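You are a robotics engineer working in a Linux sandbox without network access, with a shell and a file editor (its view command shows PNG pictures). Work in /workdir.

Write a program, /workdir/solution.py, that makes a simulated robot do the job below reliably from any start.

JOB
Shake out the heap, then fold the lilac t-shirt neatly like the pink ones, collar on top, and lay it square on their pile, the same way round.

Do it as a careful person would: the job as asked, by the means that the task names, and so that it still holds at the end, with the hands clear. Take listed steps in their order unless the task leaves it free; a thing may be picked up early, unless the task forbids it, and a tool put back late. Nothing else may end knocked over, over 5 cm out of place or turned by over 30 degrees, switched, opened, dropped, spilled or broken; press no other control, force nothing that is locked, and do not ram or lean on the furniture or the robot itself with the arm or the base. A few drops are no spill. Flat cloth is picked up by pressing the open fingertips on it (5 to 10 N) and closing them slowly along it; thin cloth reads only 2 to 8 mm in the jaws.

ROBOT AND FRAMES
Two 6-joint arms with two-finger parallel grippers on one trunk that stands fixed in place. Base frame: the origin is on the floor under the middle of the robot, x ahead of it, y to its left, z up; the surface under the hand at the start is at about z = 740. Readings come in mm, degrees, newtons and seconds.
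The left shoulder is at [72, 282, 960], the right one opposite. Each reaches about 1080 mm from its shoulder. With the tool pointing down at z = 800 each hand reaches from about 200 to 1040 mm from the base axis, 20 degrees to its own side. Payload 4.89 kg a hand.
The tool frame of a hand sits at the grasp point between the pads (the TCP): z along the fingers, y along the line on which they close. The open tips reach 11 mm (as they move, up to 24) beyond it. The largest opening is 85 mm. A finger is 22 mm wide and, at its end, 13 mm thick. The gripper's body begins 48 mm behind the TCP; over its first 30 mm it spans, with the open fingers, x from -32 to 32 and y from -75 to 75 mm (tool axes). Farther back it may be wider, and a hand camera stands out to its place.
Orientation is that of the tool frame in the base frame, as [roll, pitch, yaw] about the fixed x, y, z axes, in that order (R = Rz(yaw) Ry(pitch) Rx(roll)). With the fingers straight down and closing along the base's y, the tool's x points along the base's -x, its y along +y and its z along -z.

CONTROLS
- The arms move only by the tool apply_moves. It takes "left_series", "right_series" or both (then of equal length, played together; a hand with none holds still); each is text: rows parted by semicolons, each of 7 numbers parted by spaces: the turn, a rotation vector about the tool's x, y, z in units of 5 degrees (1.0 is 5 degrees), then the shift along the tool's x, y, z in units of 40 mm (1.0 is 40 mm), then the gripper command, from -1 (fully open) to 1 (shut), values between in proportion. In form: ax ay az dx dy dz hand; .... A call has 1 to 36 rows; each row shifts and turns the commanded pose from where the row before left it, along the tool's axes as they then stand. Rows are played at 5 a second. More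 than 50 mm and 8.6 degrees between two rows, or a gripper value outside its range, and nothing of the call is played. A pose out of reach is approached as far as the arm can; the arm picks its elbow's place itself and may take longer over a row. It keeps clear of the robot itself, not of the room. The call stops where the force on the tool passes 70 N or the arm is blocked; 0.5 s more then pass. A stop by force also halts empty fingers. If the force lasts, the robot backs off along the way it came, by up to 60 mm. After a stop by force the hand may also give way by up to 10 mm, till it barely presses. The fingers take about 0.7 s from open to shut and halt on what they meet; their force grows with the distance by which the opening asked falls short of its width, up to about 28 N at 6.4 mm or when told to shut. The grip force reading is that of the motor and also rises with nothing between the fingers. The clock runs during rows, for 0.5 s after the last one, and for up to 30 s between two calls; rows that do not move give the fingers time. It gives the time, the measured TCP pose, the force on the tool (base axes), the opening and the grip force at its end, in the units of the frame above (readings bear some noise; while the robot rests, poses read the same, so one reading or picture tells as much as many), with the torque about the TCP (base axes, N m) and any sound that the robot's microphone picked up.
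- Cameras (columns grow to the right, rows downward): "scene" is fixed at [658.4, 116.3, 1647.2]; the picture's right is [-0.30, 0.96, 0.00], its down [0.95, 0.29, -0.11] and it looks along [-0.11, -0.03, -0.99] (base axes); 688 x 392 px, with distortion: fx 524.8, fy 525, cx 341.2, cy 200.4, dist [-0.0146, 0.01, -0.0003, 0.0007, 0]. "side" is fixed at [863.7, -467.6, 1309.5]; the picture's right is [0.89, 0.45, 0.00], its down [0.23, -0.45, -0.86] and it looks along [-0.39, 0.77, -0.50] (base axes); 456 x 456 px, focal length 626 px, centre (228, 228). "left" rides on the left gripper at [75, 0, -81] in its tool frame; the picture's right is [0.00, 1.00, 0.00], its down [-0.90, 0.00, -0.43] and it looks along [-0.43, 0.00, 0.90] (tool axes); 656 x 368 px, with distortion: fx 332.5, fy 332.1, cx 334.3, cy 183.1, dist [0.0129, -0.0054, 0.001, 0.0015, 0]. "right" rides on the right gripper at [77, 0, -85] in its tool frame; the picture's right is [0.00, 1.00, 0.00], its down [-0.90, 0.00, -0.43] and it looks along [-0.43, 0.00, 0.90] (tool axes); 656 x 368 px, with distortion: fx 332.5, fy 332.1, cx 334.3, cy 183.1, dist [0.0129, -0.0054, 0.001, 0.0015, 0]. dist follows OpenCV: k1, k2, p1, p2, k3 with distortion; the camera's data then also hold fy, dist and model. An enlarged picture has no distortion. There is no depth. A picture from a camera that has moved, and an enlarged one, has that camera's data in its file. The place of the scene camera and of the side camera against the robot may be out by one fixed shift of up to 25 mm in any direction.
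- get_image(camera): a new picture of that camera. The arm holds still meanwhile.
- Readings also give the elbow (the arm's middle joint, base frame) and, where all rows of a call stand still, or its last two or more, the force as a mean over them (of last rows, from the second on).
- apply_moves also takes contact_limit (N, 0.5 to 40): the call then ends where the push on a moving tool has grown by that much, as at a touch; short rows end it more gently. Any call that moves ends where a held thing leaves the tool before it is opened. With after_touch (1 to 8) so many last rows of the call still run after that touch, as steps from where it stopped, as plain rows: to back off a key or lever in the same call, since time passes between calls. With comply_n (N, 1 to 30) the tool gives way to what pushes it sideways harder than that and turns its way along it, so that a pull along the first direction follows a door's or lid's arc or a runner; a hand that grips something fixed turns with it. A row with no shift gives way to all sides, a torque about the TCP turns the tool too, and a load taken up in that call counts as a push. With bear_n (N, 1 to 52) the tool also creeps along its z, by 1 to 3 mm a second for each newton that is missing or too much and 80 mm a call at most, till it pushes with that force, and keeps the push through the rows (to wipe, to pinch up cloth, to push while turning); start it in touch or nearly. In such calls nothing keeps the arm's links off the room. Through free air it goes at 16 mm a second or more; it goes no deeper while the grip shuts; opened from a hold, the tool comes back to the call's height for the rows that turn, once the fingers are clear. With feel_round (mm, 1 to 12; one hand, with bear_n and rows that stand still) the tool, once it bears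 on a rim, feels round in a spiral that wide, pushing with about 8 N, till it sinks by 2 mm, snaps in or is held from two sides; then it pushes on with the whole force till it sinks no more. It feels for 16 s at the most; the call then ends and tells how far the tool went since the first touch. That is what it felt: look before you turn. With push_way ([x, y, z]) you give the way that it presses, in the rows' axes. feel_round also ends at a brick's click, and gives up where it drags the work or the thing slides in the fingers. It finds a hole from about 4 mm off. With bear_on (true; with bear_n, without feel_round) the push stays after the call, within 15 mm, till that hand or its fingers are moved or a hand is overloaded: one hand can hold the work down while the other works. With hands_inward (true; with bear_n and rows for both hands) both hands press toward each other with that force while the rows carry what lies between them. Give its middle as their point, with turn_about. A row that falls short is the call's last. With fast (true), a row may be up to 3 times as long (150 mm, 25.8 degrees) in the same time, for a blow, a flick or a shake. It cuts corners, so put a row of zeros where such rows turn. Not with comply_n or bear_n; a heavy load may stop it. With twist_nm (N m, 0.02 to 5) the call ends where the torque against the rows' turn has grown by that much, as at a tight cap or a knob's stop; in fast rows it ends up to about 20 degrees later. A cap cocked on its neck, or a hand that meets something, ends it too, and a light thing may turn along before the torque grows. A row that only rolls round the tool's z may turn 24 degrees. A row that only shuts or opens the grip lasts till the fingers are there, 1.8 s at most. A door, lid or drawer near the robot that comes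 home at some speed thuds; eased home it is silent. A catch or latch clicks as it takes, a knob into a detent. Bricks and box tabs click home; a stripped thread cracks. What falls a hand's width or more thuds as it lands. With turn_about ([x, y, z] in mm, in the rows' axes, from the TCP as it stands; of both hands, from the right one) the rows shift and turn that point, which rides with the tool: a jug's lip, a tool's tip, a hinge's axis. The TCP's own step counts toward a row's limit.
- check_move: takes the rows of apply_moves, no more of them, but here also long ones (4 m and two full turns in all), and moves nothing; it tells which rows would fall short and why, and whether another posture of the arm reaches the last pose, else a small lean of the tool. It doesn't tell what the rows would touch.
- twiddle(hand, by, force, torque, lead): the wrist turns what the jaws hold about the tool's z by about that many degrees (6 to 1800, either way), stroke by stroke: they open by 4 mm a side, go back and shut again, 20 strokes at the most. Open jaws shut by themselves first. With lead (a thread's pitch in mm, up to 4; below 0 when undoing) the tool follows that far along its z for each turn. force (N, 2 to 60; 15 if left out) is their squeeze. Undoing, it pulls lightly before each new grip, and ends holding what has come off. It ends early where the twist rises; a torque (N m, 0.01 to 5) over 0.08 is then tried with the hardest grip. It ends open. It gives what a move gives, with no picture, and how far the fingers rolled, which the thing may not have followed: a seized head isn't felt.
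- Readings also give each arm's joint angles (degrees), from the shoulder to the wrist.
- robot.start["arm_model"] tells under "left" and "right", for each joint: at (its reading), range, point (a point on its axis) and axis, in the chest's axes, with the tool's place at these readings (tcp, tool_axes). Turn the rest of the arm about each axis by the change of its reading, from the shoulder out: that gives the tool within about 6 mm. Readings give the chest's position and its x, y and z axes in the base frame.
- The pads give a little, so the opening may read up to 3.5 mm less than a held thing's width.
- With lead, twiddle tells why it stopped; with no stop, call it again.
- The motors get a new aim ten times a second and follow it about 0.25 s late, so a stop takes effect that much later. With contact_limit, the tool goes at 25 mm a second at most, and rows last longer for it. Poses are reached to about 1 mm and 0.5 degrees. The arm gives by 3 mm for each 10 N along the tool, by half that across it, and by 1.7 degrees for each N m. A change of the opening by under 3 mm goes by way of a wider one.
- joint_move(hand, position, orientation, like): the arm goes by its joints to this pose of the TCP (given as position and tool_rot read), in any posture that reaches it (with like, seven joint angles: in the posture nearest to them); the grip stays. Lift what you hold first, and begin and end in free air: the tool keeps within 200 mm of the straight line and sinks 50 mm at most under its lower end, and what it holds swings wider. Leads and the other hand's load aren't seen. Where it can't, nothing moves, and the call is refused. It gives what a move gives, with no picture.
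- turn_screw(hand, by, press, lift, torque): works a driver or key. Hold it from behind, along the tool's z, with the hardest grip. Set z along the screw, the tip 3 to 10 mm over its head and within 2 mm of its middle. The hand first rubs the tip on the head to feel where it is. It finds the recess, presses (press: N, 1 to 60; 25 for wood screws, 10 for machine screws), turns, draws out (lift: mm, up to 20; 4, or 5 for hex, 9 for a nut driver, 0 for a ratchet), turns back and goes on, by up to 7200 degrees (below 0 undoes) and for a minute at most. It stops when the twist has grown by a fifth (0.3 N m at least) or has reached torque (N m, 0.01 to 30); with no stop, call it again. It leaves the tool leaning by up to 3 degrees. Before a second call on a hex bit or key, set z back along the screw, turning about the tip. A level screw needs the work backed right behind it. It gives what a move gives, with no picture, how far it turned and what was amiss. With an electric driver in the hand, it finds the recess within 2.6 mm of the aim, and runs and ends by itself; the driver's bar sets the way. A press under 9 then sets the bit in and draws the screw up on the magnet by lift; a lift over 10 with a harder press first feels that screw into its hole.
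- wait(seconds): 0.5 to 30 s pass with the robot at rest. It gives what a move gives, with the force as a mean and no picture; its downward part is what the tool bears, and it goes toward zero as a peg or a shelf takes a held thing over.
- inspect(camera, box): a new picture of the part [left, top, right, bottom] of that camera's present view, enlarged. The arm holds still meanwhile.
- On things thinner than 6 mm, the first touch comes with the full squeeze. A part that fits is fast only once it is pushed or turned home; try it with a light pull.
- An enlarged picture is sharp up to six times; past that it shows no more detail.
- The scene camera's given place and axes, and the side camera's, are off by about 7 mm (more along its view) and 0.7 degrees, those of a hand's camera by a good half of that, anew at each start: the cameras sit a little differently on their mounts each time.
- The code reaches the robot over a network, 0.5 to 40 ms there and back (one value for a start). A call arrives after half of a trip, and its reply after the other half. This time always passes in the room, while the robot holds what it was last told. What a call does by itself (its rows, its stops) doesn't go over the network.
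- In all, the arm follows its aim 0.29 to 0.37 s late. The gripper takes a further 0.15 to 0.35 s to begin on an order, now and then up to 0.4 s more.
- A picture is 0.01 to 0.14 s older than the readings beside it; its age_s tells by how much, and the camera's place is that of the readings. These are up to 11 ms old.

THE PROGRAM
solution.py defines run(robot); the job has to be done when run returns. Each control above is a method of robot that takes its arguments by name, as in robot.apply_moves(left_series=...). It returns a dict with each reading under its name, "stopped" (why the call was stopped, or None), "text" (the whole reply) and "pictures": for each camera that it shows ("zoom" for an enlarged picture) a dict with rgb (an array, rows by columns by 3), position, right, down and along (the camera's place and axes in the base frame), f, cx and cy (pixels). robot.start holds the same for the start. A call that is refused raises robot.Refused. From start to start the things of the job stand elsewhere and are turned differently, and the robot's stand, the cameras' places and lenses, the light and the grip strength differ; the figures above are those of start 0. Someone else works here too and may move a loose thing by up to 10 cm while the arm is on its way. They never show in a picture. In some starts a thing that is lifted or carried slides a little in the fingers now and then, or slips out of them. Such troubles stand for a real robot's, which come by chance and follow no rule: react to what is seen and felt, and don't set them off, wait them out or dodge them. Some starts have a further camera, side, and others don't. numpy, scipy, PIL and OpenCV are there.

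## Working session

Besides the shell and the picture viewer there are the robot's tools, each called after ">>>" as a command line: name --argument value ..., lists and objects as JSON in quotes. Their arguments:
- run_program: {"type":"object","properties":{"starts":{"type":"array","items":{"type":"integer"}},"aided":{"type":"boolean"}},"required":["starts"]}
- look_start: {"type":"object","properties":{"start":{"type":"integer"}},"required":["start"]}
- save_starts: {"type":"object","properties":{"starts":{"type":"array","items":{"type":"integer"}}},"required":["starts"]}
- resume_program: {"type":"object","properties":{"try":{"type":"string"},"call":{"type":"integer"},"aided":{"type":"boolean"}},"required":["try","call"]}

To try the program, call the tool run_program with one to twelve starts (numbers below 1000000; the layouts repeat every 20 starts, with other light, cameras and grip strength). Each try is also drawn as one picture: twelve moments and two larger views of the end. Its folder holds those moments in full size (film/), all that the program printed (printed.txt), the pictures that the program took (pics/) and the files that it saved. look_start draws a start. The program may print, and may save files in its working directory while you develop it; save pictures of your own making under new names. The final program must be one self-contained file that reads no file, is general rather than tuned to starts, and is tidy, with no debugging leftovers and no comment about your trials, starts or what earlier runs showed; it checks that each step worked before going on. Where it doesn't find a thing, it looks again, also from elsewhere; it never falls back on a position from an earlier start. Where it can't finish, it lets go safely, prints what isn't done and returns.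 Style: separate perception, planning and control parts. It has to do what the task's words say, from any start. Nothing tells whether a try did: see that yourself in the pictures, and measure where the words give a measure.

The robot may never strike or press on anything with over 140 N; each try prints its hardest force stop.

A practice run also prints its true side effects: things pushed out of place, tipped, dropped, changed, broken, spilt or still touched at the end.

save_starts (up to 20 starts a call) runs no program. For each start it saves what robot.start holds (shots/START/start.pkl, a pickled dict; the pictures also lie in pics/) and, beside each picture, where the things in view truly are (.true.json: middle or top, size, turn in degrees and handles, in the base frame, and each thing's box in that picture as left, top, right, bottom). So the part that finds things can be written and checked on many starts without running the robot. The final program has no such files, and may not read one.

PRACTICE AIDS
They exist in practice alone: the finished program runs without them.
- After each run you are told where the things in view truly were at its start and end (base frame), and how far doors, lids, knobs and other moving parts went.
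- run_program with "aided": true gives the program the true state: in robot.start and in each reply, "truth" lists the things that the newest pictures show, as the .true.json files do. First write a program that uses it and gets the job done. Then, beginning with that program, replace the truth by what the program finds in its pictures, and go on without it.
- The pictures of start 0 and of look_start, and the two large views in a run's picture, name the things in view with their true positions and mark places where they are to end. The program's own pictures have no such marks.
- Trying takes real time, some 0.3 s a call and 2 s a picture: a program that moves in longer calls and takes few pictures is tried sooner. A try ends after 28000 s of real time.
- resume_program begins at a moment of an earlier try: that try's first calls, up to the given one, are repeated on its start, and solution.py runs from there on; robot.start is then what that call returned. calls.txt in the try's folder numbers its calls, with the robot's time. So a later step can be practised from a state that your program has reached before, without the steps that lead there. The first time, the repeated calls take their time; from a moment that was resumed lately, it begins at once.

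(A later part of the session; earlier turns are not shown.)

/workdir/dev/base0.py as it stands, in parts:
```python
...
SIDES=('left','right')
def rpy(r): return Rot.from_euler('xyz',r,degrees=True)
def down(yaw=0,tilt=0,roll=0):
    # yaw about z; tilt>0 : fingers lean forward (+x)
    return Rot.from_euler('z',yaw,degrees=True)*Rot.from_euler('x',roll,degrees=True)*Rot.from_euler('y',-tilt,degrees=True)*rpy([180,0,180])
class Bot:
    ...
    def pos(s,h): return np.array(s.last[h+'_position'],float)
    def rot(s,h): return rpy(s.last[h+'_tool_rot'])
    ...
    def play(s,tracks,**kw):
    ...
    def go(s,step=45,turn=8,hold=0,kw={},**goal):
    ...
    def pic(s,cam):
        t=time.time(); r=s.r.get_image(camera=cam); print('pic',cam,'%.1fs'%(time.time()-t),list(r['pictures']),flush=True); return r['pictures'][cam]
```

```bash
cd /workdir; cat > dev/mont.py <<'E'
import sys,cv2,numpy as np,os
def mont(files,out,cols=3,w=660,labels=None):
    ims=[]
    for i,f in enumerate(files):
        im=cv2.imread(f) if isinstance(f,str) else f
        k=w/im.shape[1]; im=cv2.resize(im,None,fx=k,fy=k,interpolation=cv2.INTER_AREA)
        t=labels[i] if labels else (os.path.basename(f) if isinstance(f,str) else str(i))
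        cv2.putText(im,t,(4,16),0,0.5,(0,255,0),1)
        ims.append(im)
    rows=[]
    for r in range(0,len(ims),cols):
        a=ims[r:r+cols]; h=max(i.shape[0] for i in a)
        c=np.zeros((h,w*cols,3),np.uint8)
        for j,i in enumerate(a): c[:i.shape[0],j*w:j*w+min(w,i.shape[1])]=i[:,:w]
        rows.append(c)
    cv2.imwrite(out,np.vstack(rows))
if __name__=='__main__':
    mont(sys.argv[4:],sys.argv[1],int(sys.argv[2]),int(sys.argv[3]))
E
python3 dev/mont.py tmp/a.jpg 3 600 runs/002_start0/pics/{002_left,003_right,005_zoom,013_side,015_left,012_scene}.png
```

```text
(no output)
```

View /workdir/tmp/a.jpg

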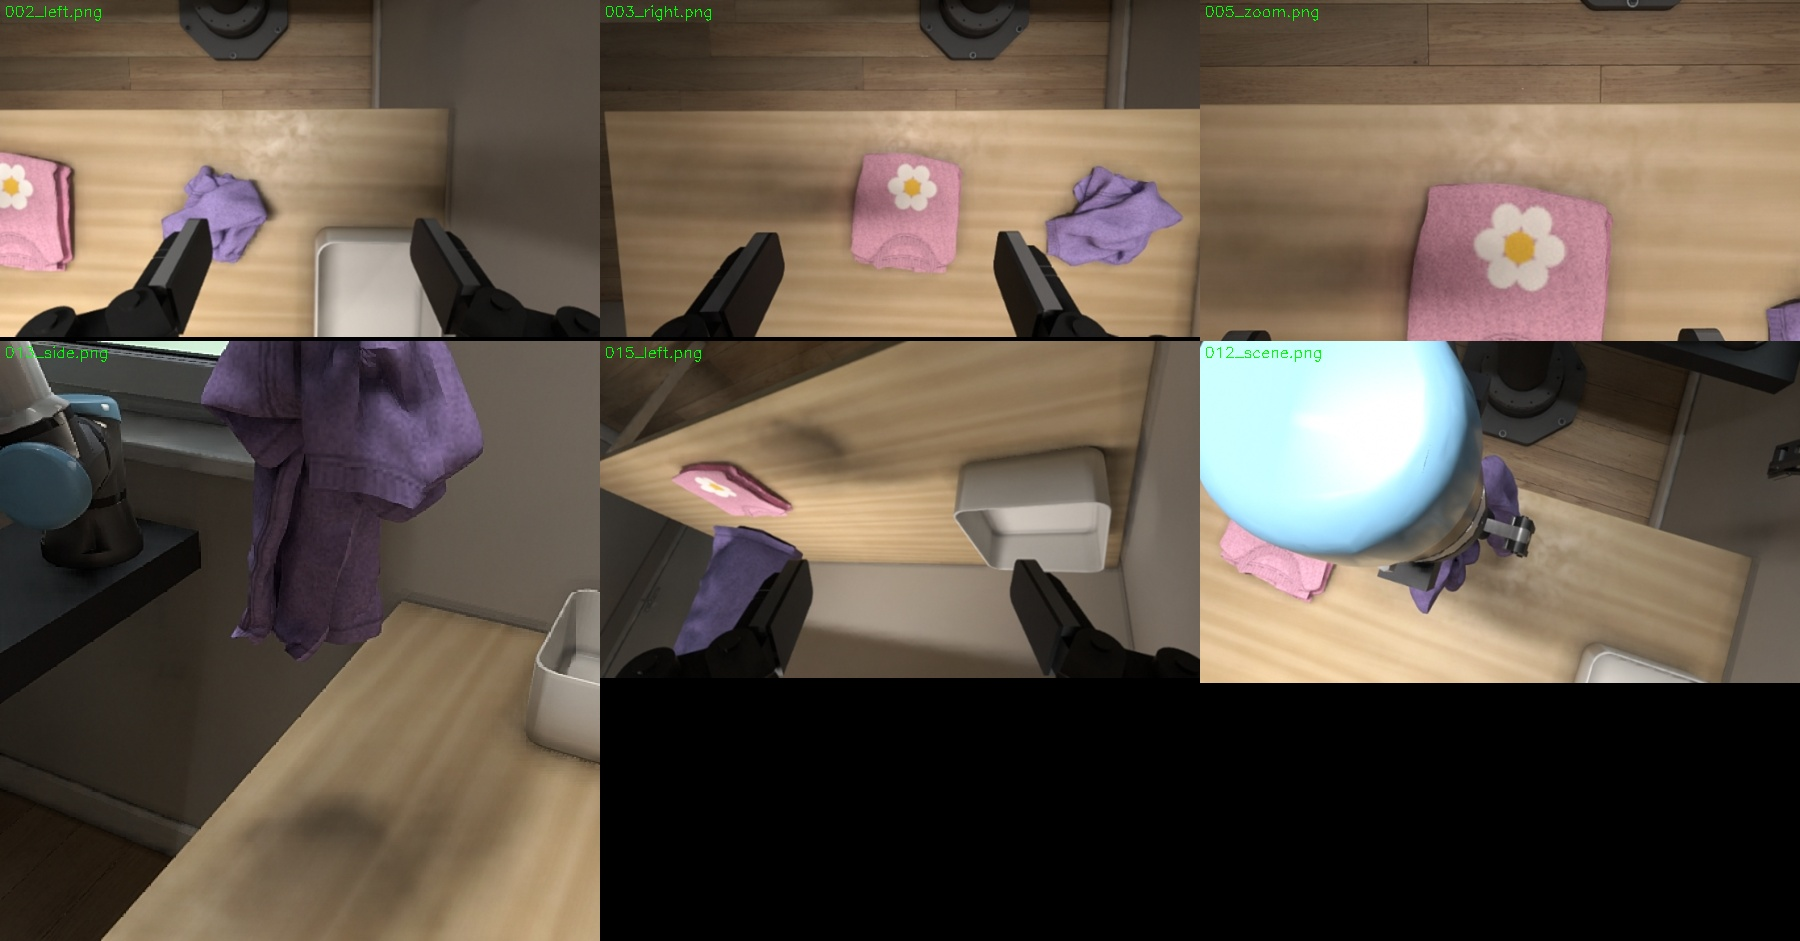

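View /workdir/tmp/a.jpg

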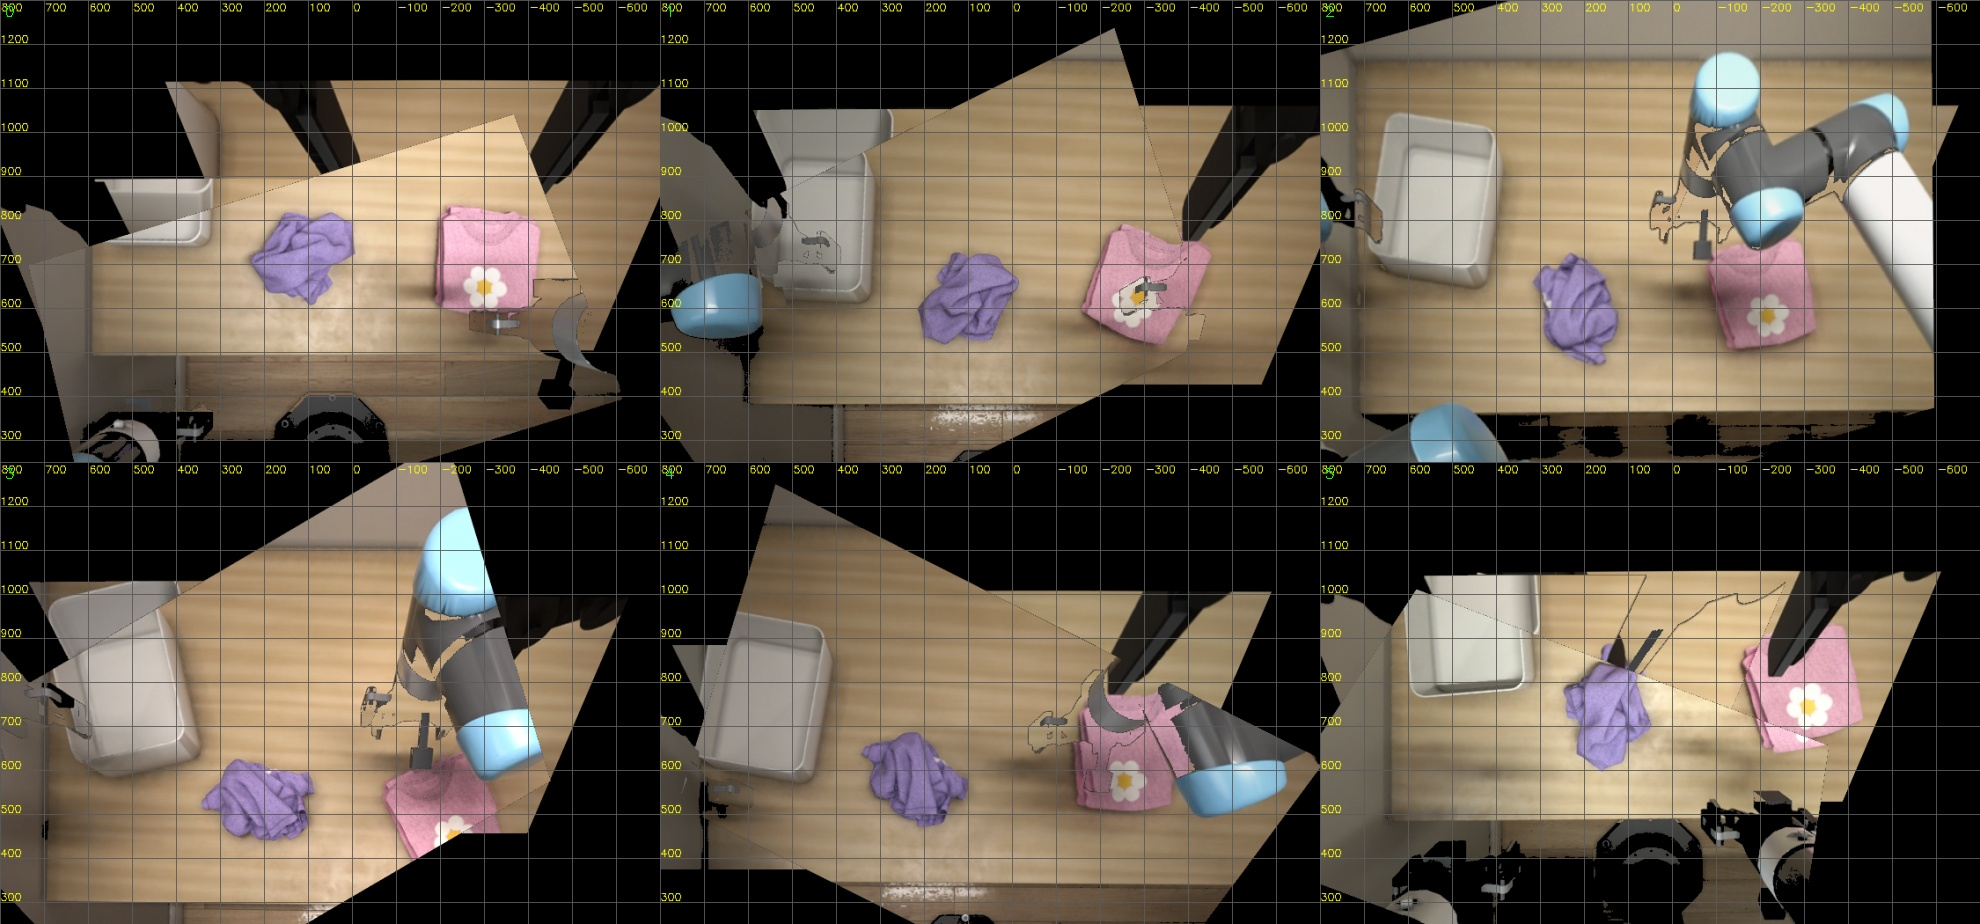

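```bash
cd /workdir; cat > dev/kin0.py <<'E'
import numpy as np
from scipy.spatial.transform import Rotation as Rot
def ik(h,p,R):
    """returns dict of joint angles and link points, or None"""
    sg=1 if h=='left' else -1
    base=np.array([60,420*sg,960.]); M=R.as_matrix(); z=M[:,2]
    W=np.asarray(p,float)-242*z-base
    r=np.hypot(W[0],W[1])
    if r<140: return None
    th=np.arctan2(W[1],W[0])+sg*np.arcsin(134/r)
    e=np.array([np.cos(th),np.sin(th),0]); a=np.array([-np.sin(th),np.cos(th),0])
    z5=np.cross(z,a); n=np.linalg.norm(z5)
    if n<1e-3: return None
    z5/=n
    V=W-100*z5; u,v=V@e,V[2]; d=np.hypot(u,v)
    if d>816: return None
    elbow=np.degrees(np.arccos(np.clip((d*d-425**2-392**2)/(2*425*392),-1,1)))
    sh=np.degrees(np.arctan2(u,v)-np.arccos(np.clip((d*d+425**2-392**2)/(2*425*d),-1,1)))
    w1=sh+elbow-np.degrees(np.arctan2(z5@e,z5[2]))+90
    w2=90+sg*np.degrees(np.arcsin(z@a))*1
    x0=-z5
    w3=np.degrees(np.arctan2(np.cross(x0,M[:,0])@z,x0@M[:,0]))
    E=base+425*(np.sin(np.radians(sh))*e+np.cos(np.radians(sh))*np.array([0,0,1]))-sg*7*a
    return dict(q=np.round([-sg*np.degrees(th),sh,elbow,w1,w2,w3],1),elbow=E,wrist=base+u*e+np.array([0,0,v])-sg*7*a,d=d)
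E
python3 - <<'E'
import sys; sys.path.insert(0,'dev')
from kin0 import *; from base0 import *
for i in (0,3):
  s=pickle.load(open(f'shots/{i}/start.pkl','rb'))
  for h in SIDES: print(ik(h,s[h+'_position'],rpy(s[h+'_tool_rot'])),s[h+'_joint angles'],s[h+'_elbow'])
print(ik('left',[600.1, 301.2, 1249.5],rpy([-179.8, -19.9, 179.8])),[-1.4, 23.1, 0.0, 42.7, 46.0, 90.4, -1.6])
print(ik('left',[426.3, 448.6, 1053.9],rpy([-167.0, 36.7, 159.8])))
print(ik('right',[628.3, 63.0, 1233.6],down()))
for p in ([600,0,1400],[600,100,1400],[700,100,1400],[500,100,1400],[600,300,1400],[600,100,1500]):
  for t in (0,30,60,90):
    for yaw in (0,30):
      r=ik('right',p,down(yaw,t)); print(p,t,yaw,r and (r['q'],round(r['d'])))
E
grep -n "left joints\|left_joint" runs/002_start0/printed.txt | head
```

```text
{'q': array([ -4.8, -11.5, 118.1, 106.6,  90. ,   4.8]), 'elbow': array([ -23.77473892,  405.95890006, 1376.4836619 ]), 'wrist': array([ 350.54908649,  437.3105582 , 1264.4       ]), 'd': np.float64(421.1042472870942)} [-4.8, -11.5, 0.0, 118.1, 106.7, 90.0, -4.8] [-25.8, 404.0, 1374.5]
{'q': array([11.1, 12.9, 85.4, 98.2, 90. , 11.1]), 'elbow': array([ 151.63969969, -394.97124466, 1374.30632007]), 'wrist': array([ 532.39633939, -320.6124462 , 1318.1       ]), 'd': np.float64(601.018133936577)} [11.0, 12.9, 0.0, 85.3, 98.2, 90.0, 11.0] [153.6, -393.1, 1375.1]
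{'q': array([-12.1,  16.6,  88.4, 105.1,  90. ,  12.1]), 'elbow': array([ 180.28130377,  438.59523105, 1367.25989901]), 'wrist': array([ 550.42653177,  517.84844019, 1265.4       ]), 'd': np.float64(585.9288867391265)} [-12.1, 16.6, 0.0, 88.5, 105.1, 90.0, -12.1] [179.4, 439.7, 1366.8]
{'q': array([ 15.1,   7.7,  98.9, 106.7,  90. ,  15.1]), 'elbow': array([ 113.4674437 , -398.3306898 , 1381.12429692]), 'wrist': array([ 476.01764018, -300.55729041, 1268.6       ]), 'd': np.float64(531.5281721776277)} [15.1, 7.8, 0.0, 98.9, 106.7, 90.0, 15.1] [113.7, -398.4, 1383.4]
{'q': array([-1.5, 23.2, 42.6, 45.9, 90.4,  1.6]), 'elbow': array([ 227.74561632,  417.25566245, 1350.54817477]), 'wrist': array([ 585.25132074,  426.33029407, 1511.08266442]), 'd': np.float64(761.296345447631)} [-1.4, 23.1, 0.0, 42.7, 46.0, 90.4, -1.6]
{'q': array([-55.1, -33.9, 132.8,  93.8,  51.7,  81.4]), 'elbow': array([ -69.77237942,  221.63857224, 1312.82555678]), 'wrist': array([ 151.702833  ,  539.28326899, 1251.8782278 ]), 'd': np.float64(328.3013976554245)}
None
[600, 0, 1400] 0 0 None
[600, 0, 1400] 0 30 None
[600, 0, 1400] 30 0 (array([ 32. ,  21.8,  35.7,  83.5, 105.4,  28.4]), 778)
[600, 0, 1400] 30 30 (array([25.8, 16.4, 44.3, 90.6, 87.9, -3.6]), 757)
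[600, 0, 1400] 60 0 (array([ 37.3,   9.7,  71.4, 135.1, 121.6,  20.8]), 664)
[600, 0, 1400] 60 30 (array([ 25. ,   2.6,  80.1, 142.6,  85.7,  -2.5]), 626)
[600, 0, 1400] 90 0 (array([ 39.6,  15.2,  85.1, 190.3, 129.6,   0. ]), 602)
[600, 0, 1400] 90 30 (array([ 24.6,   5.7,  96.6, 192.2,  84.6,   0. ]), 544)
[600, 100, 1400] 0 0 None
[600, 100, 1400] 0 30 None
[600, 100, 1400] 30 0 None
[600, 100, 1400] 30 30 (array([34.3, 30.9, 22.3, 83.1, 92.2,  3.8]), 802)
[600, 100, 1400] 60 0 (array([ 45. ,  21.6,  55.4, 127.8, 127.8,  26.6]), 723)
[600, 100, 1400] 60 30 (array([ 35.1,  12.8,  68.3, 141.1,  94.4,   2.5]), 676)
[600, 100, 1400] 90 0 (array([ 47.3,  27.2,  68.4, 185.6, 137.3,   0. ]), 676)
[600, 100, 1400] 90 30 (array([ 35.4,  15.6,  84.5, 190.2,  95.4,   0. ]), 605)
[700, 100, 1400] 0 0 None
[700, 100, 1400] 0 30 None
[700, 100, 1400] 30 0 None
[700, 100, 1400] 30 30 None
[700, 100, 1400] 60 0 (array([ 38.9,  32.7,  38.9, 125.1, 123. ,  22. ]), 770)
[700, 100, 1400] 60 30 (array([ 29.7,  23.8,  53.6, 137.4,  89.7,  -0.2]), 729)
[700, 100, 1400] 90 0 (array([ 40.8,  35.9,  54.8, 180.6, 130.8,   0. ]), 726)
[700, 100, 1400] 90 30 (array([ 29.6,  25.3,  71.1, 186.5,  89.6,   0. ]), 665)
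[500, 100, 1400] 0 0 None
[500, 100, 1400] 0 30 None
[500, 100, 1400] 30 0 (array([ 45.8,  25.7,  28.5,  76.1, 111. ,  41.7]), 792)
[500, 100, 1400] 30 30 (array([40.3, 17.1, 43.2, 89.9, 95.1,  8.9]), 760)
[500, 100, 1400] 60 0 (array([ 52.5,  13.5,  65.4, 125.5, 133.4,  33.1]), 688)
[500, 100, 1400] 60 30 (array([ 42.2,   4.2,  78.4, 142. , 100.5,   6.2]), 634)
[500, 100, 1400] 90 0 (array([ 55.2,  21. ,  77.4, 188.3, 145.2,   0. ]), 638)
[500, 100, 1400] 90 30 (array([ 43.1,   7.8,  94.2, 191.9, 103.1,   0. ]), 557)
[600, 300, 1400] 0 0 None
[600, 300, 1400] 0 30 None
[600, 300, 1400] 30 0 None
[600, 300, 1400] 30 30 None
[600, 300, 1400] 60 0 None
[600, 300, 1400] 60 30 (array([ 48.9,  43.6,  21.1, 123.3, 106.3,   9.7]), 803)
[600, 300, 1400] 90 0 None
[600, 300, 1400] 90 30 (array([ 49.8,  41.1,  46. , 177.1, 109.8,   0. ]), 752)
[600, 100, 1500] 0 0 None
[600, 100, 1500] 0 30 None
[600, 100, 1500] 30 0 None
[600, 100, 1500] 30 30 None
[600, 100, 1500] 60 0 (array([ 45. ,  29.5,  27.4, 107.7, 127.8,  26.6]), 794)
[600, 100, 1500] 60 30 (array([ 35.1,  17.6,  46.9, 124.3,  94.4,   2.5]), 750)
[600, 100, 1500] 90 0 (array([ 47.3,  27.7,  53. , 170.7, 137.3,   0. ]), 731)
[600, 100, 1500] 90 30 (array([ 35.4,  14.9,  70.8, 175.7,  95.4,   0. ]), 666)
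10:left_joint angles: [-1.4, 23.1, 0.0, 42.7, 46.0, 90.4, -1.6]
20:left joints allow a turn about the tool's z of: [170.0, -170.0]
```

```bash
cd /workdir; cat >> dev/vis0.py <<'E'
def lilac(rgb):
    f=cv2.GaussianBlur(rgb.astype(np.float32),(0,0),0.8); r,g,b=f[...,0],f[...,1],f[...,2]; s=r+g+b+30
    return ((b-g)/s>0.04)&(r>g*1.02)&(b>r*0.98)
def biggest(m):
    n,l,st,_=cv2.connectedComponentsWithStats(m.astype(np.uint8))
    if n<2: return m&False
    return l==1+np.argmax(st[1:,4])
def cell2xy(rc,x1=1300,y1=800,res=2):
    rc=np.asarray(rc,float); return np.stack([x1-res*rc[...,0],y1-res*rc[...,1]],-1)
E
cat > dev/e2.py <<'E'
def tip(w): return 11+np.sqrt(57.15**2-(w/2-5.1)**2)-43.2
def G(w): return 1-2*w/85
def pinch(b,h,xy,R,w=40,force=6,z=740,above=70):
    a=R.apply([0,0,1]); P=np.array([*xy,z])-a*tip(w)
    b.go(**{h:(P+[0,0,above+40],R,G(w))})
    b.go(**{h:(P+[0,0,12],R,G(w))},step=35)
    b.play({h:[(b.pos(h),b.rot(h),G(w))]*4+[(b.pos(h),b.rot(h),g) for g in (0.4,0.7,1)]},bear_n=force)
def run(robot):
    b=Bot(robot)
    b.go(left=([450,330,1200],down(0,10),-1),right=([560,40,1250],down(0,0),1))
    p=b.pic('right'); b.pic('scene')
    m=biggest(lilac(topview(p,755)))
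    pts=cell2xy(np.argwhere(cv2.erode(m.astype(np.uint8),np.ones((13,13),np.uint8))>0)); c=pts.mean(0)
    far=pts[np.argmax(np.linalg.norm(pts-c,axis=1))]; d=(far-c)/np.linalg.norm(far-c); far=far-d*8
    yaw=(np.degrees(np.arctan2(d[1],d[0]))+90-20)%180-90+20
    print('heap',c,far,yaw)
    b.go(right=([*far,900],down(yaw),G(40)),left=([420,400,1100],down(-20,0),-1))
    pinch(b,'right',far,down(yaw))
    b.go(right=[([*far,900],None,1),([680,60,1400],down(28,65),1)])
    b.go(left=([400,350,1150],down(-40,30),-1))
    b.pic('left'); b.pic('side'); b.pic('right')
    P,R=b.pos('right'),b.rot('right')
    b.play({'right':[(P+[0,0,z],R,1) for z in (-100,-100,0,0,-100,-100,0,0,-100,-100,0,0)]},fast=True)
    b.pic('left'); b.pic('side'); b.pic('scene')
    print(b.last.get('truth'))
E
(cat dev/base0.py dev/vis0.py dev/e2.py) > solution.py
```

```text
(no output)
```

>>> run_program --starts '[0,1,4,9,3,6]' --aided true

```text
start 0: the program ran to its end; ended at 20 s after 16 calls; force stops 0; side effects: tee is still touched; picture: runs/003_start0/film.png
truly, at the start (base frame, mm): lilac t-shirt middle [716.0, 115.0, 772.0]; folded pink t-shirt middle [703.0, -290.0, 771.0], turned -96.0 degrees; folded pink t-shirt middle [712.0, -292.0, 750.0], turned -98.0 degrees
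truly, at the end (base frame, mm): lilac t-shirt middle [700.0, 60.0, 1162.0]
[1|2.0] play 7 rows 1.0s  ('l', [448.9, 330.0, 1200.0], [180.0, 9.9, -180.0], [0.9, -0.5, 0.0], 85.0, 0.1) ('r', [558.5, 38.1, 1248.6], [-179.9, 0.0, 179.9], [0.2, -0.7, 0.1], 0.1, 22.9)
pic right 0.8s ['right']
pic scene 0.7s ['scene']
heap [727.01261261 103.68688689] [774.29831264  13.0920738 ] -62.43782299913576
[5|5.2] play 10 rows 1.5s  ('l', [421.6, 400.3, 1100.2], [-179.8, 0.0, 159.9], [0.3, -0.4, 0.6], 85.0, 0.0) ('r', [776.8, 17.2, 900.2], [-179.9, -0.2, 117.8], [-0.3, -0.6, 1.0], 39.9, 0.0)
[5|6.1] play 1 rows 0.4s  ('l', [421.3, 400.1, 1099.6], [-179.9, 0.0, 159.9], [-0.8, 0.8, -0.6], 85.0, 0.1) ('r', [773.3, 13.8, 873.2], [-180.0, -0.2, 117.4], [0.0, 0.7, 0.1], 39.9, 0.1)
[8|7.3] play 3 rows 3.1s  ('l', [421.2, 400.1, 1099.7], [-179.9, 0.0, 159.9], [-0.2, 0.4, 0.7], 85.0, 0.1) ('r', [773.8, 11.5, 774.0], [179.8, 0.4, 117.4], [0.0, -0.2, 0.0], 39.9, 0.1)
[45|11.1] play 7 rows 36.5s  ('l', [421.2, 400.1, 1099.6], [-179.9, 0.0, 159.9], [0.4, -0.5, 0.6], 85.0, 0.0) ('r', [774.1, 12.5, 768.4], [179.6, 0.5, 117.8], [1.7, -0.3, 5.6], 4.2, 27.7)
[90|15.1] play 17 rows 45.5s  ('l', [421.5, 400.1, 1099.5], [-179.9, 0.0, 159.9], [0.5, 0.4, 1.0], 85.0, 0.1) ('r', [684.1, 60.4, 1395.9], [179.8, 64.7, -152.4], [-0.7, 0.6, -1.4], 4.2, 27.9)
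[112|16.7] play 5 rows 22.3s  ('l', [400.6, 350.6, 1150.8], [179.5, 30.3, 140.0], [0.0, 0.5, -0.3], 85.0, 0.0) ('r', [683.7, 60.6, 1395.7], [179.7, 64.7, -152.5], [-0.2, 0.4, -0.8], 4.2, 28.0)
pic left 1.4s ['left']
pic side 2.0s ['side']
pic right 4.4s ['right']
[155|19.9] play 12 rows 34.4s  ('l', [400.4, 349.9, 1151.2], [179.7, 30.3, 140.0], [0.2, -0.6, -0.1], 85.0, 0.1) ('r', [685.0, 54.8, 1399.5], [179.7, 64.8, -152.5], [-0.8, 0.0, -1.2], 4.2, 28.1)
pic left 1.1s ['left']
pic side 0.9s ['side']
pic scene 1.3s ['scene']
[{'name': 'lilac t-shirt', 'centre': [700.0, 60.0, 1162.0], 'corners': [[641.0, 34.0, 976.0], [774.0, 32.0, 999.0], [783.0, 61.0, 1093.0], [649.0, 108.0, 1271.0]], 'top_z': 1408.0}]

start 1: the program ran to its end; ended at 21 s after 16 calls; force stops 0; side effects: tee is still touched; picture: runs/003_start1/film.png
truly, at the start (base frame, mm): lilac t-shirt middle [646.0, 193.0, 772.0]; folded pink t-shirt middle [653.0, -238.0, 771.0], turned -102.0 degrees; folded pink t-shirt middle [662.0, -241.0, 750.0], turned -104.0 degrees
truly, at the end (base frame, mm): lilac t-shirt middle [730.0, 70.0, 1244.0]
[1|2.2] play 7 rows 1.1s  ('l', [450.0, 329.5, 1199.7], [-180.0, 10.0, -179.9], [-0.2, 0.1, 0.0], 85.4, 0.0) ('r', [559.2, 38.8, 1247.8], [-179.9, 0.3, 180.0], [-0.6, 0.3, 0.0], 0.0, 24.7)
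pic right 0.8s ['right']
pic scene 0.8s ['scene']
heap [643.3910917  194.67074236] [545.3990816  234.95802835] -22.348949539499415
[5|5.3] play 9 rows 2.1s  ('l', [420.1, 399.9, 1099.0], [-179.9, 0.2, 159.9], [0.2, 0.2, 0.4], 85.4, 0.2) ('r', [543.7, 237.0, 903.6], [-179.8, -0.2, 157.6], [-0.4, -0.2, 0.0], 40.0, 0.1)
[6|6.2] play 1 rows 0.5s  ('l', [420.4, 399.7, 1098.6], [-179.9, 0.2, 159.9], [0.0, 0.3, 0.4], 85.4, 0.1) ('r', [545.8, 233.6, 874.3], [-179.9, -0.2, 157.6], [-0.6, -0.6, 0.2], 40.0, 0.1)
[10|7.6] play 3 rows 4.5s  ('l', [420.3, 399.7, 1098.6], [-179.9, 0.2, 159.9], [0.0, -0.2, -0.5], 85.4, 0.1) ('r', [546.3, 237.6, 774.7], [179.7, 0.1, 157.6], [0.9, 0.6, -0.1], 40.0, 0.1)
[55|11.4] play 7 rows 45.2s  ('l', [420.1, 399.7, 1098.7], [-179.9, 0.2, 159.9], [0.1, 0.7, 0.1], 85.4, 0.0) ('r', [546.1, 237.5, 769.3], [-179.9, 0.0, 157.8], [-0.2, -0.2, 4.7], 5.2, 33.0)
[102|15.6] play 16 rows 46.8s  ('l', [420.3, 399.7, 1098.7], [-179.9, 0.2, 159.9], [0.3, 0.6, 0.1], 85.4, 0.0) ('r', [672.6, 59.3, 1396.2], [179.5, 65.4, -152.6], [0.5, 1.1, 0.0], 5.1, 32.8)
[119|17.3] play 5 rows 16.7s  ('l', [398.9, 349.0, 1150.7], [179.9, 29.6, 140.1], [0.2, -0.3, 1.2], 85.4, 0.1) ('r', [672.2, 59.8, 1395.3], [179.6, 65.4, -152.5], [-0.7, 1.2, 0.2], 5.1, 32.9)
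pic left 1.3s ['left']
pic side 1.8s ['side']
pic right 5.0s ['right']
[156|20.5] play 12 rows 28.8s  ('l', [398.8, 349.4, 1150.4], [180.0, 29.6, 140.1], [0.3, 0.7, -0.2], 85.4, 0.0) ('r', [676.7, 50.8, 1398.1], [179.6, 65.4, -152.4], [0.3, 0.1, -0.1], 5.1, 33.4)
pic left 1.2s ['left']
pic side 1.1s ['side']
pic scene 1.6s ['scene']
[{'name': 'lilac t-shirt', 'centre': [730.0, 69.0, 1244.0], 'corners': [[681.0, 107.0, 1183.0], [729.0, -10.0, 1037.0], [771.0, -19.0, 1035.0], [770.0, 147.0, 1119.0]], 'top_z': 1428.0}]

start 4: the program ran to its end; ended at 24 s after 16 calls; force stops 0; side effects: tee is still touched; picture: runs/003_start4/film.png
truly, at the start (base frame, mm): lilac t-shirt middle [671.0, 151.0, 770.0]; folded pink t-shirt middle [684.0, -287.0, 771.0], turned -58.0 degrees; folded pink t-shirt middle [689.0, -278.0, 750.0], turned -60.0 degrees; white laundry basket middle [848.0, 452.0, 790.0], turned 155.0 degrees
truly, at the end (base frame, mm): lilac t-shirt middle [720.0, 77.0, 1188.0]
[1|2.2] play 7 rows 1.4s  ('l', [448.4, 332.1, 1199.0], [-180.0, 10.3, -179.8], [0.8, -0.8, 1.4], 85.6, 0.1) ('r', [559.8, 41.4, 1251.3], [-179.9, 0.3, -180.0], [0.5, -0.1, -0.6], 0.2, 17.6)
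pic right 0.9s ['right']
pic scene 0.9s ['scene']
heap [677.59526494 156.99248403] [627.80840777 248.96465848] -61.57219929851317
[5|5.2] play 10 rows 2.0s  ('l', [420.4, 398.0, 1101.1], [-179.9, -0.3, 160.0], [0.7, 0.9, -0.8], 85.6, 0.1) ('r', [625.3, 247.6, 897.5], [-179.7, -0.1, 118.4], [0.2, -0.3, 0.1], 40.0, 0.1)
[6|6.1] play 1 rows 0.6s  ('l', [420.5, 397.8, 1101.1], [-180.0, -0.3, 160.0], [0.6, 0.4, 0.1], 85.6, 0.0) ('r', [629.2, 250.6, 872.4], [-179.9, -0.1, 118.5], [-0.1, 0.8, -0.3], 40.0, 0.1)
[10|7.4] play 3 rows 3.6s  ('l', [420.4, 397.7, 1101.2], [-180.0, -0.3, 160.0], [0.3, -0.1, -0.8], 85.6, 0.0) ('r', [627.1, 249.0, 775.9], [-179.8, -0.1, 118.5], [-0.1, 0.0, 0.6], 40.0, 0.0)
[85|15.2] play 7 rows 75.1s  ('l', [420.3, 397.8, 1101.2], [-180.0, -0.3, 160.0], [0.7, 0.0, 0.0], 85.6, 0.0) ('r', [627.5, 249.2, 767.0], [179.7, -0.1, 118.5], [-0.2, 0.8, 5.3], 6.3, 7.7)
[134|19.3] play 17 rows 49.5s  ('l', [420.5, 397.7, 1101.1], [-180.0, -0.3, 160.0], [-0.4, -1.1, -0.8], 85.6, 0.1) ('r', [679.3, 64.1, 1396.8], [179.9, 64.6, -152.2], [0.7, -0.7, 0.0], 6.0, 6.7)
[149|21.0] play 5 rows 15.2s  ('l', [400.5, 350.1, 1149.4], [179.9, 30.1, 139.7], [0.2, 0.7, -0.7], 85.6, 0.0) ('r', [679.5, 64.1, 1396.4], [-179.4, 65.0, -151.6], [0.1, 0.6, -0.9], 6.0, 6.7)
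pic left 2.1s ['left']
pic side 1.4s ['side']
pic right 1.9s ['right']
[179|24.3] play 12 rows 23.9s  ('l', [400.2, 350.0, 1149.6], [-180.0, 30.0, 139.7], [-0.3, -0.6, 0.7], 85.6, 0.0) ('r', [682.3, 66.0, 1396.3], [-179.4, 64.9, -151.6], [0.0, 0.2, -1.9], 6.0, 7.2)
pic left 1.2s ['left']
pic side 0.9s ['side']
pic scene 1.1s ['scene']
[{'name': 'lilac t-shirt', 'centre': [721.0, 78.0, 1188.0], 'corners': [[638.0, 78.0, 1107.0], [725.0, -1.0, 990.0], [814.0, 110.0, 1049.0], [726.0, 168.0, 1142.0]], 'top_z': 1411.0}]

start 9: the program ran to its end; ended at 24 s after 16 calls; force stops 0; side effects: tee is still touched; picture: runs/003_start9/film.png
truly, at the start (base frame, mm): lilac t-shirt middle [577.0, 193.0, 770.0]; folded pink t-shirt middle [605.0, -225.0, 771.0], turned -77.0 degrees; folded pink t-shirt middle [616.0, -213.0, 750.0], turned -80.0 degrees; white laundry basket middle [788.0, 486.0, 790.0], turned 171.0 degrees
truly, at the end (base frame, mm): lilac t-shirt middle [719.0, 85.0, 1191.0]
[1|2.1] play 6 rows 1.2s  ('l', [450.7, 329.4, 1201.2], [180.0, 10.1, -179.9], [0.1, 0.4, 0.3], 85.2, 0.0) ('r', [561.6, 39.6, 1251.6], [-180.0, 0.3, -180.0], [0.7, -0.7, 0.3], 0.1, 14.4)
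pic right 0.7s ['right']
pic scene 0.7s ['scene']
heap [577.76960418 194.48207618] [477.39485277 153.05223729] 22.42846560929445
[5|5.0] play 9 rows 1.8s  ('l', [419.2, 400.5, 1098.5], [-179.7, 0.0, 160.0], [0.6, 0.1, 0.2], 85.2, 0.1) ('r', [475.3, 152.9, 898.1], [180.0, -0.4, -157.7], [-0.1, -0.2, 0.2], 40.3, 0.1)
[5|5.8] play 1 rows 0.5s  ('l', [419.3, 400.4, 1098.5], [-179.7, -0.1, 160.0], [0.3, 0.7, 0.6], 85.2, 0.1) ('r', [476.6, 153.6, 873.5], [-179.9, 0.1, -157.3], [-0.4, 0.8, 0.4], 40.3, 0.0)
[8|7.1] play 3 rows 2.4s  ('l', [419.3, 400.5, 1098.5], [-179.7, -0.1, 160.0], [0.4, -0.5, -0.6], 85.2, 0.1) ('r', [477.0, 154.7, 775.5], [179.6, 0.1, -157.8], [0.5, -0.2, 0.4], 40.3, 0.0)
[80|14.9] play 7 rows 72.2s  ('l', [419.2, 400.5, 1098.6], [-179.7, -0.1, 160.0], [0.5, 0.1, 0.6], 85.2, 0.2) ('r', [477.2, 155.1, 767.3], [179.8, 0.4, -157.6], [-0.7, 2.0, 5.5], 7.2, 8.2)
[128|19.0] play 16 rows 48.3s  ('l', [419.3, 400.5, 1098.5], [-179.7, -0.1, 160.0], [0.4, 0.2, -0.1], 85.2, 0.0) ('r', [684.3, 61.6, 1396.2], [-179.8, 64.6, -151.9], [-0.9, -0.8, 0.2], 6.8, 7.7)
[144|20.7] play 5 rows 15.6s  ('l', [400.1, 349.9, 1149.4], [179.3, 29.8, 139.7], [0.5, 0.4, -0.2], 85.2, 0.1) ('r', [684.5, 61.7, 1395.8], [-179.8, 64.6, -151.9], [0.6, -0.6, -0.6], 6.8, 7.6)
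pic left 2.5s ['left']
pic side 2.0s ['side']
pic right 3.5s ['right']
[179|23.8] play 12 rows 27.2s  ('l', [400.1, 350.0, 1149.6], [179.4, 29.8, 139.7], [0.2, 0.0, 0.6], 85.2, 0.1) ('r', [681.1, 64.7, 1397.4], [-179.8, 64.6, -151.9], [1.0, 0.3, -0.2], 6.8, 7.8)
pic left 1.2s ['left']
pic side 0.8s ['side']
pic scene 1.0s ['scene']
[{'name': 'lilac t-shirt', 'centre': [720.0, 86.0, 1191.0], 'corners': [[638.0, 109.0, 1142.0], [689.0, -7.0, 1086.0], [785.0, 28.0, 989.0], [739.0, 176.0, 1127.0]], 'top_z': 1411.0}]

start 3: the program ran to its end; ended at 27 s after 16 calls; force stops 0; side effects: tee is still touched; picture: runs/003_start3/film.png
truly, at the start (base frame, mm): lilac t-shirt middle [581.0, 131.0, 772.0]; folded pink t-shirt middle [557.0, -250.0, 771.0], turned -84.0 degrees; folded pink t-shirt middle [569.0, -241.0, 750.0], turned -86.0 degrees; white laundry basket middle [840.0, 473.0, 790.0], turned -170.0 degrees
truly, at the end (base frame, mm): lilac t-shirt middle [701.0, 69.0, 1163.0]
[1|3.0] play 7 rows 1.4s  ('l', [448.9, 330.0, 1198.8], [179.9, 9.9, -179.9], [-0.6, -0.4, 0.6], 85.0, 0.1) ('r', [560.8, 38.3, 1247.4], [-179.8, -0.2, 179.9], [0.0, -0.5, 0.3], 0.0, 16.4)
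pic right 0.8s ['right']
pic scene 0.7s ['scene']
heap [576.32388503 141.9567889 ] [570.47623379 240.01418749] 93.41279096470481
[5|6.2] play 12 rows 1.5s  ('l', [421.3, 399.5, 1102.0], [179.9, 0.3, 160.1], [-0.2, -0.5, 0.1], 85.0, 0.0) ('r', [571.0, 242.3, 903.2], [-179.5, 0.3, -86.3], [0.3, -0.1, 0.1], 39.9, 0.1)
[5|7.9] play 1 rows 0.7s  ('l', [421.4, 399.6, 1102.0], [179.8, 0.3, 160.1], [0.0, -0.7, -0.1], 85.0, 0.1) ('r', [570.0, 239.5, 872.5], [179.9, -0.1, -86.8], [0.2, -0.5, 0.4], 39.9, 0.1)
[9|9.1] play 3 rows 3.6s  ('l', [421.4, 399.6, 1102.0], [179.8, 0.3, 160.1], [0.3, 0.8, -0.2], 85.0, 0.1) ('r', [570.2, 240.2, 774.5], [179.9, -0.1, -86.8], [-0.6, 0.4, 0.2], 39.9, 0.0)
[97|17.1] play 7 rows 88.0s  ('l', [421.3, 399.5, 1102.1], [179.8, 0.3, 160.1], [-0.1, 0.3, 0.0], 85.0, 0.1) ('r', [570.1, 240.6, 769.0], [-179.9, -0.1, -86.3], [-1.5, -1.0, 7.1], 6.6, 11.4)
[144|21.5] play 16 rows 47.4s  ('l', [421.5, 399.6, 1102.0], [179.8, 0.3, 160.1], [-0.4, 0.4, -0.7], 85.0, 0.1) ('r', [683.0, 57.7, 1396.0], [179.4, 64.7, -152.6], [0.3, 0.3, -0.5], 4.7, 28.8)
[160|23.3] play 5 rows 15.4s  ('l', [399.8, 350.9, 1149.8], [-179.6, 30.0, 140.0], [0.1, -0.1, -1.4], 85.0, 0.0) ('r', [683.2, 57.9, 1395.6], [179.4, 64.7, -152.6], [0.3, 0.0, -1.3], 4.7, 28.7)
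pic left 2.1s ['left']
pic side 1.2s ['side']
pic right 1.7s ['right']
[189|26.4] play 12 rows 24.3s  ('l', [399.6, 350.9, 1149.8], [-179.5, 30.0, 140.1], [0.6, 0.3, 0.2], 85.0, 0.0) ('r', [680.5, 61.0, 1393.6], [179.4, 64.8, -152.6], [-0.7, -0.8, -1.0], 4.7, 29.2)
pic left 1.0s ['left']
pic side 0.9s ['side']
pic scene 1.1s ['scene']
[{'name': 'lilac t-shirt', 'centre': [701.0, 70.0, 1163.0], 'corners': [[645.0, 114.0, 1280.0], [672.0, 15.0, 899.0], [776.0, 66.0, 1100.0], [751.0, 144.0, 1009.0]], 'top_z': 1414.0}]

start 6: the program ran to its end; ended at 21 s after 16 calls; force stops 0; side effects: tee is still touched; picture: runs/003_start6/film.png
truly, at the start (base frame, mm): lilac t-shirt middle [674.0, 95.0, 770.0]; folded pink t-shirt middle [688.0, -320.0, 771.0], turned -85.0 degrees; folded pink t-shirt middle [701.0, -311.0, 750.0], turned -88.0 degrees; white laundry basket middle [850.0, 428.0, 790.0], turned -169.0 degrees
truly, at the end (base frame, mm): lilac t-shirt middle [717.0, 79.0, 1186.0]
[1|2.8] play 6 rows 1.4s  ('l', [448.2, 330.4, 1200.9], [-179.9, 10.0, 179.9], [-0.5, -0.3, -0.2], 85.1, 0.0) ('r', [562.7, 39.7, 1249.1], [-180.0, 0.2, -180.0], [0.6, -0.4, -0.2], 0.0, 28.5)
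pic right 0.7s ['right']
pic scene 0.8s ['scene']
heap [672.67811969  90.08948461] [567.90081155 106.74414299] -9.031771234879102
[5|6.3] play 8 rows 1.5s  ('l', [422.5, 398.6, 1099.1], [179.9, -0.2, 160.2], [0.4, -0.7, 0.1], 85.1, 0.1) ('r', [565.1, 107.2, 902.4], [-179.9, -0.1, 170.8], [-0.5, 0.1, -0.2], 40.0, 0.0)
[5|7.2] play 1 rows 0.4s  ('l', [422.5, 398.7, 1099.1], [179.9, -0.2, 160.2], [-1.0, -0.1, -0.5], 85.1, 0.0) ('r', [568.6, 106.4, 872.1], [-179.9, -0.1, 171.3], [0.1, -0.1, 0.3], 40.0, 0.1)
[8|8.4] play 3 rows 2.8s  ('l', [422.5, 398.7, 1099.1], [179.9, -0.2, 160.2], [0.6, -0.1, -1.8], 85.1, 0.1) ('r', [567.2, 107.6, 775.4], [179.7, -0.2, 170.8], [0.3, 0.5, 0.2], 40.0, 0.0)
[44|12.3] play 7 rows 36.5s  ('l', [422.4, 398.7, 1099.1], [179.9, -0.2, 160.2], [-0.6, -1.0, -0.8], 85.1, 0.1) ('r', [567.3, 109.1, 767.7], [179.5, 0.2, 170.9], [0.9, 1.5, 6.2], 4.8, 36.1)
[92|16.1] play 15 rows 47.7s  ('l', [422.6, 398.6, 1099.1], [179.9, -0.2, 160.2], [0.4, -0.5, 0.8], 85.1, 0.1) ('r', [682.9, 60.6, 1396.2], [179.7, 64.6, -152.5], [-0.1, 0.2, -0.3], 4.5, 35.7)
[114|18.0] play 5 rows 22.3s  ('l', [399.8, 351.3, 1150.3], [179.7, 30.5, 139.8], [1.4, 0.5, 0.3], 85.1, 0.1) ('r', [682.9, 60.6, 1396.0], [179.7, 64.5, -152.6], [-0.5, 0.9, -1.1], 4.5, 36.1)
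pic left 2.3s ['left']
pic side 1.8s ['side']
pic right 3.5s ['right']
[152|21.1] play 12 rows 29.7s  ('l', [399.9, 351.4, 1150.3], [179.7, 30.5, 139.8], [0.4, 0.4, 0.2], 85.1, 0.1) ('r', [678.3, 66.0, 1394.5], [-179.5, 64.7, -151.4], [0.4, 0.1, -0.8], 4.5, 35.4)
pic left 1.8s ['left']
pic side 0.9s ['side']
pic scene 1.2s ['scene']
[{'name': 'lilac t-shirt', 'centre': [718.0, 79.0, 1186.0], 'corners': [[653.0, 6.0, 1085.0], [751.0, 3.0, 986.0], [776.0, 156.0, 1112.0], [735.0, 173.0, 1135.0]], 'top_z': 1408.0}]
```

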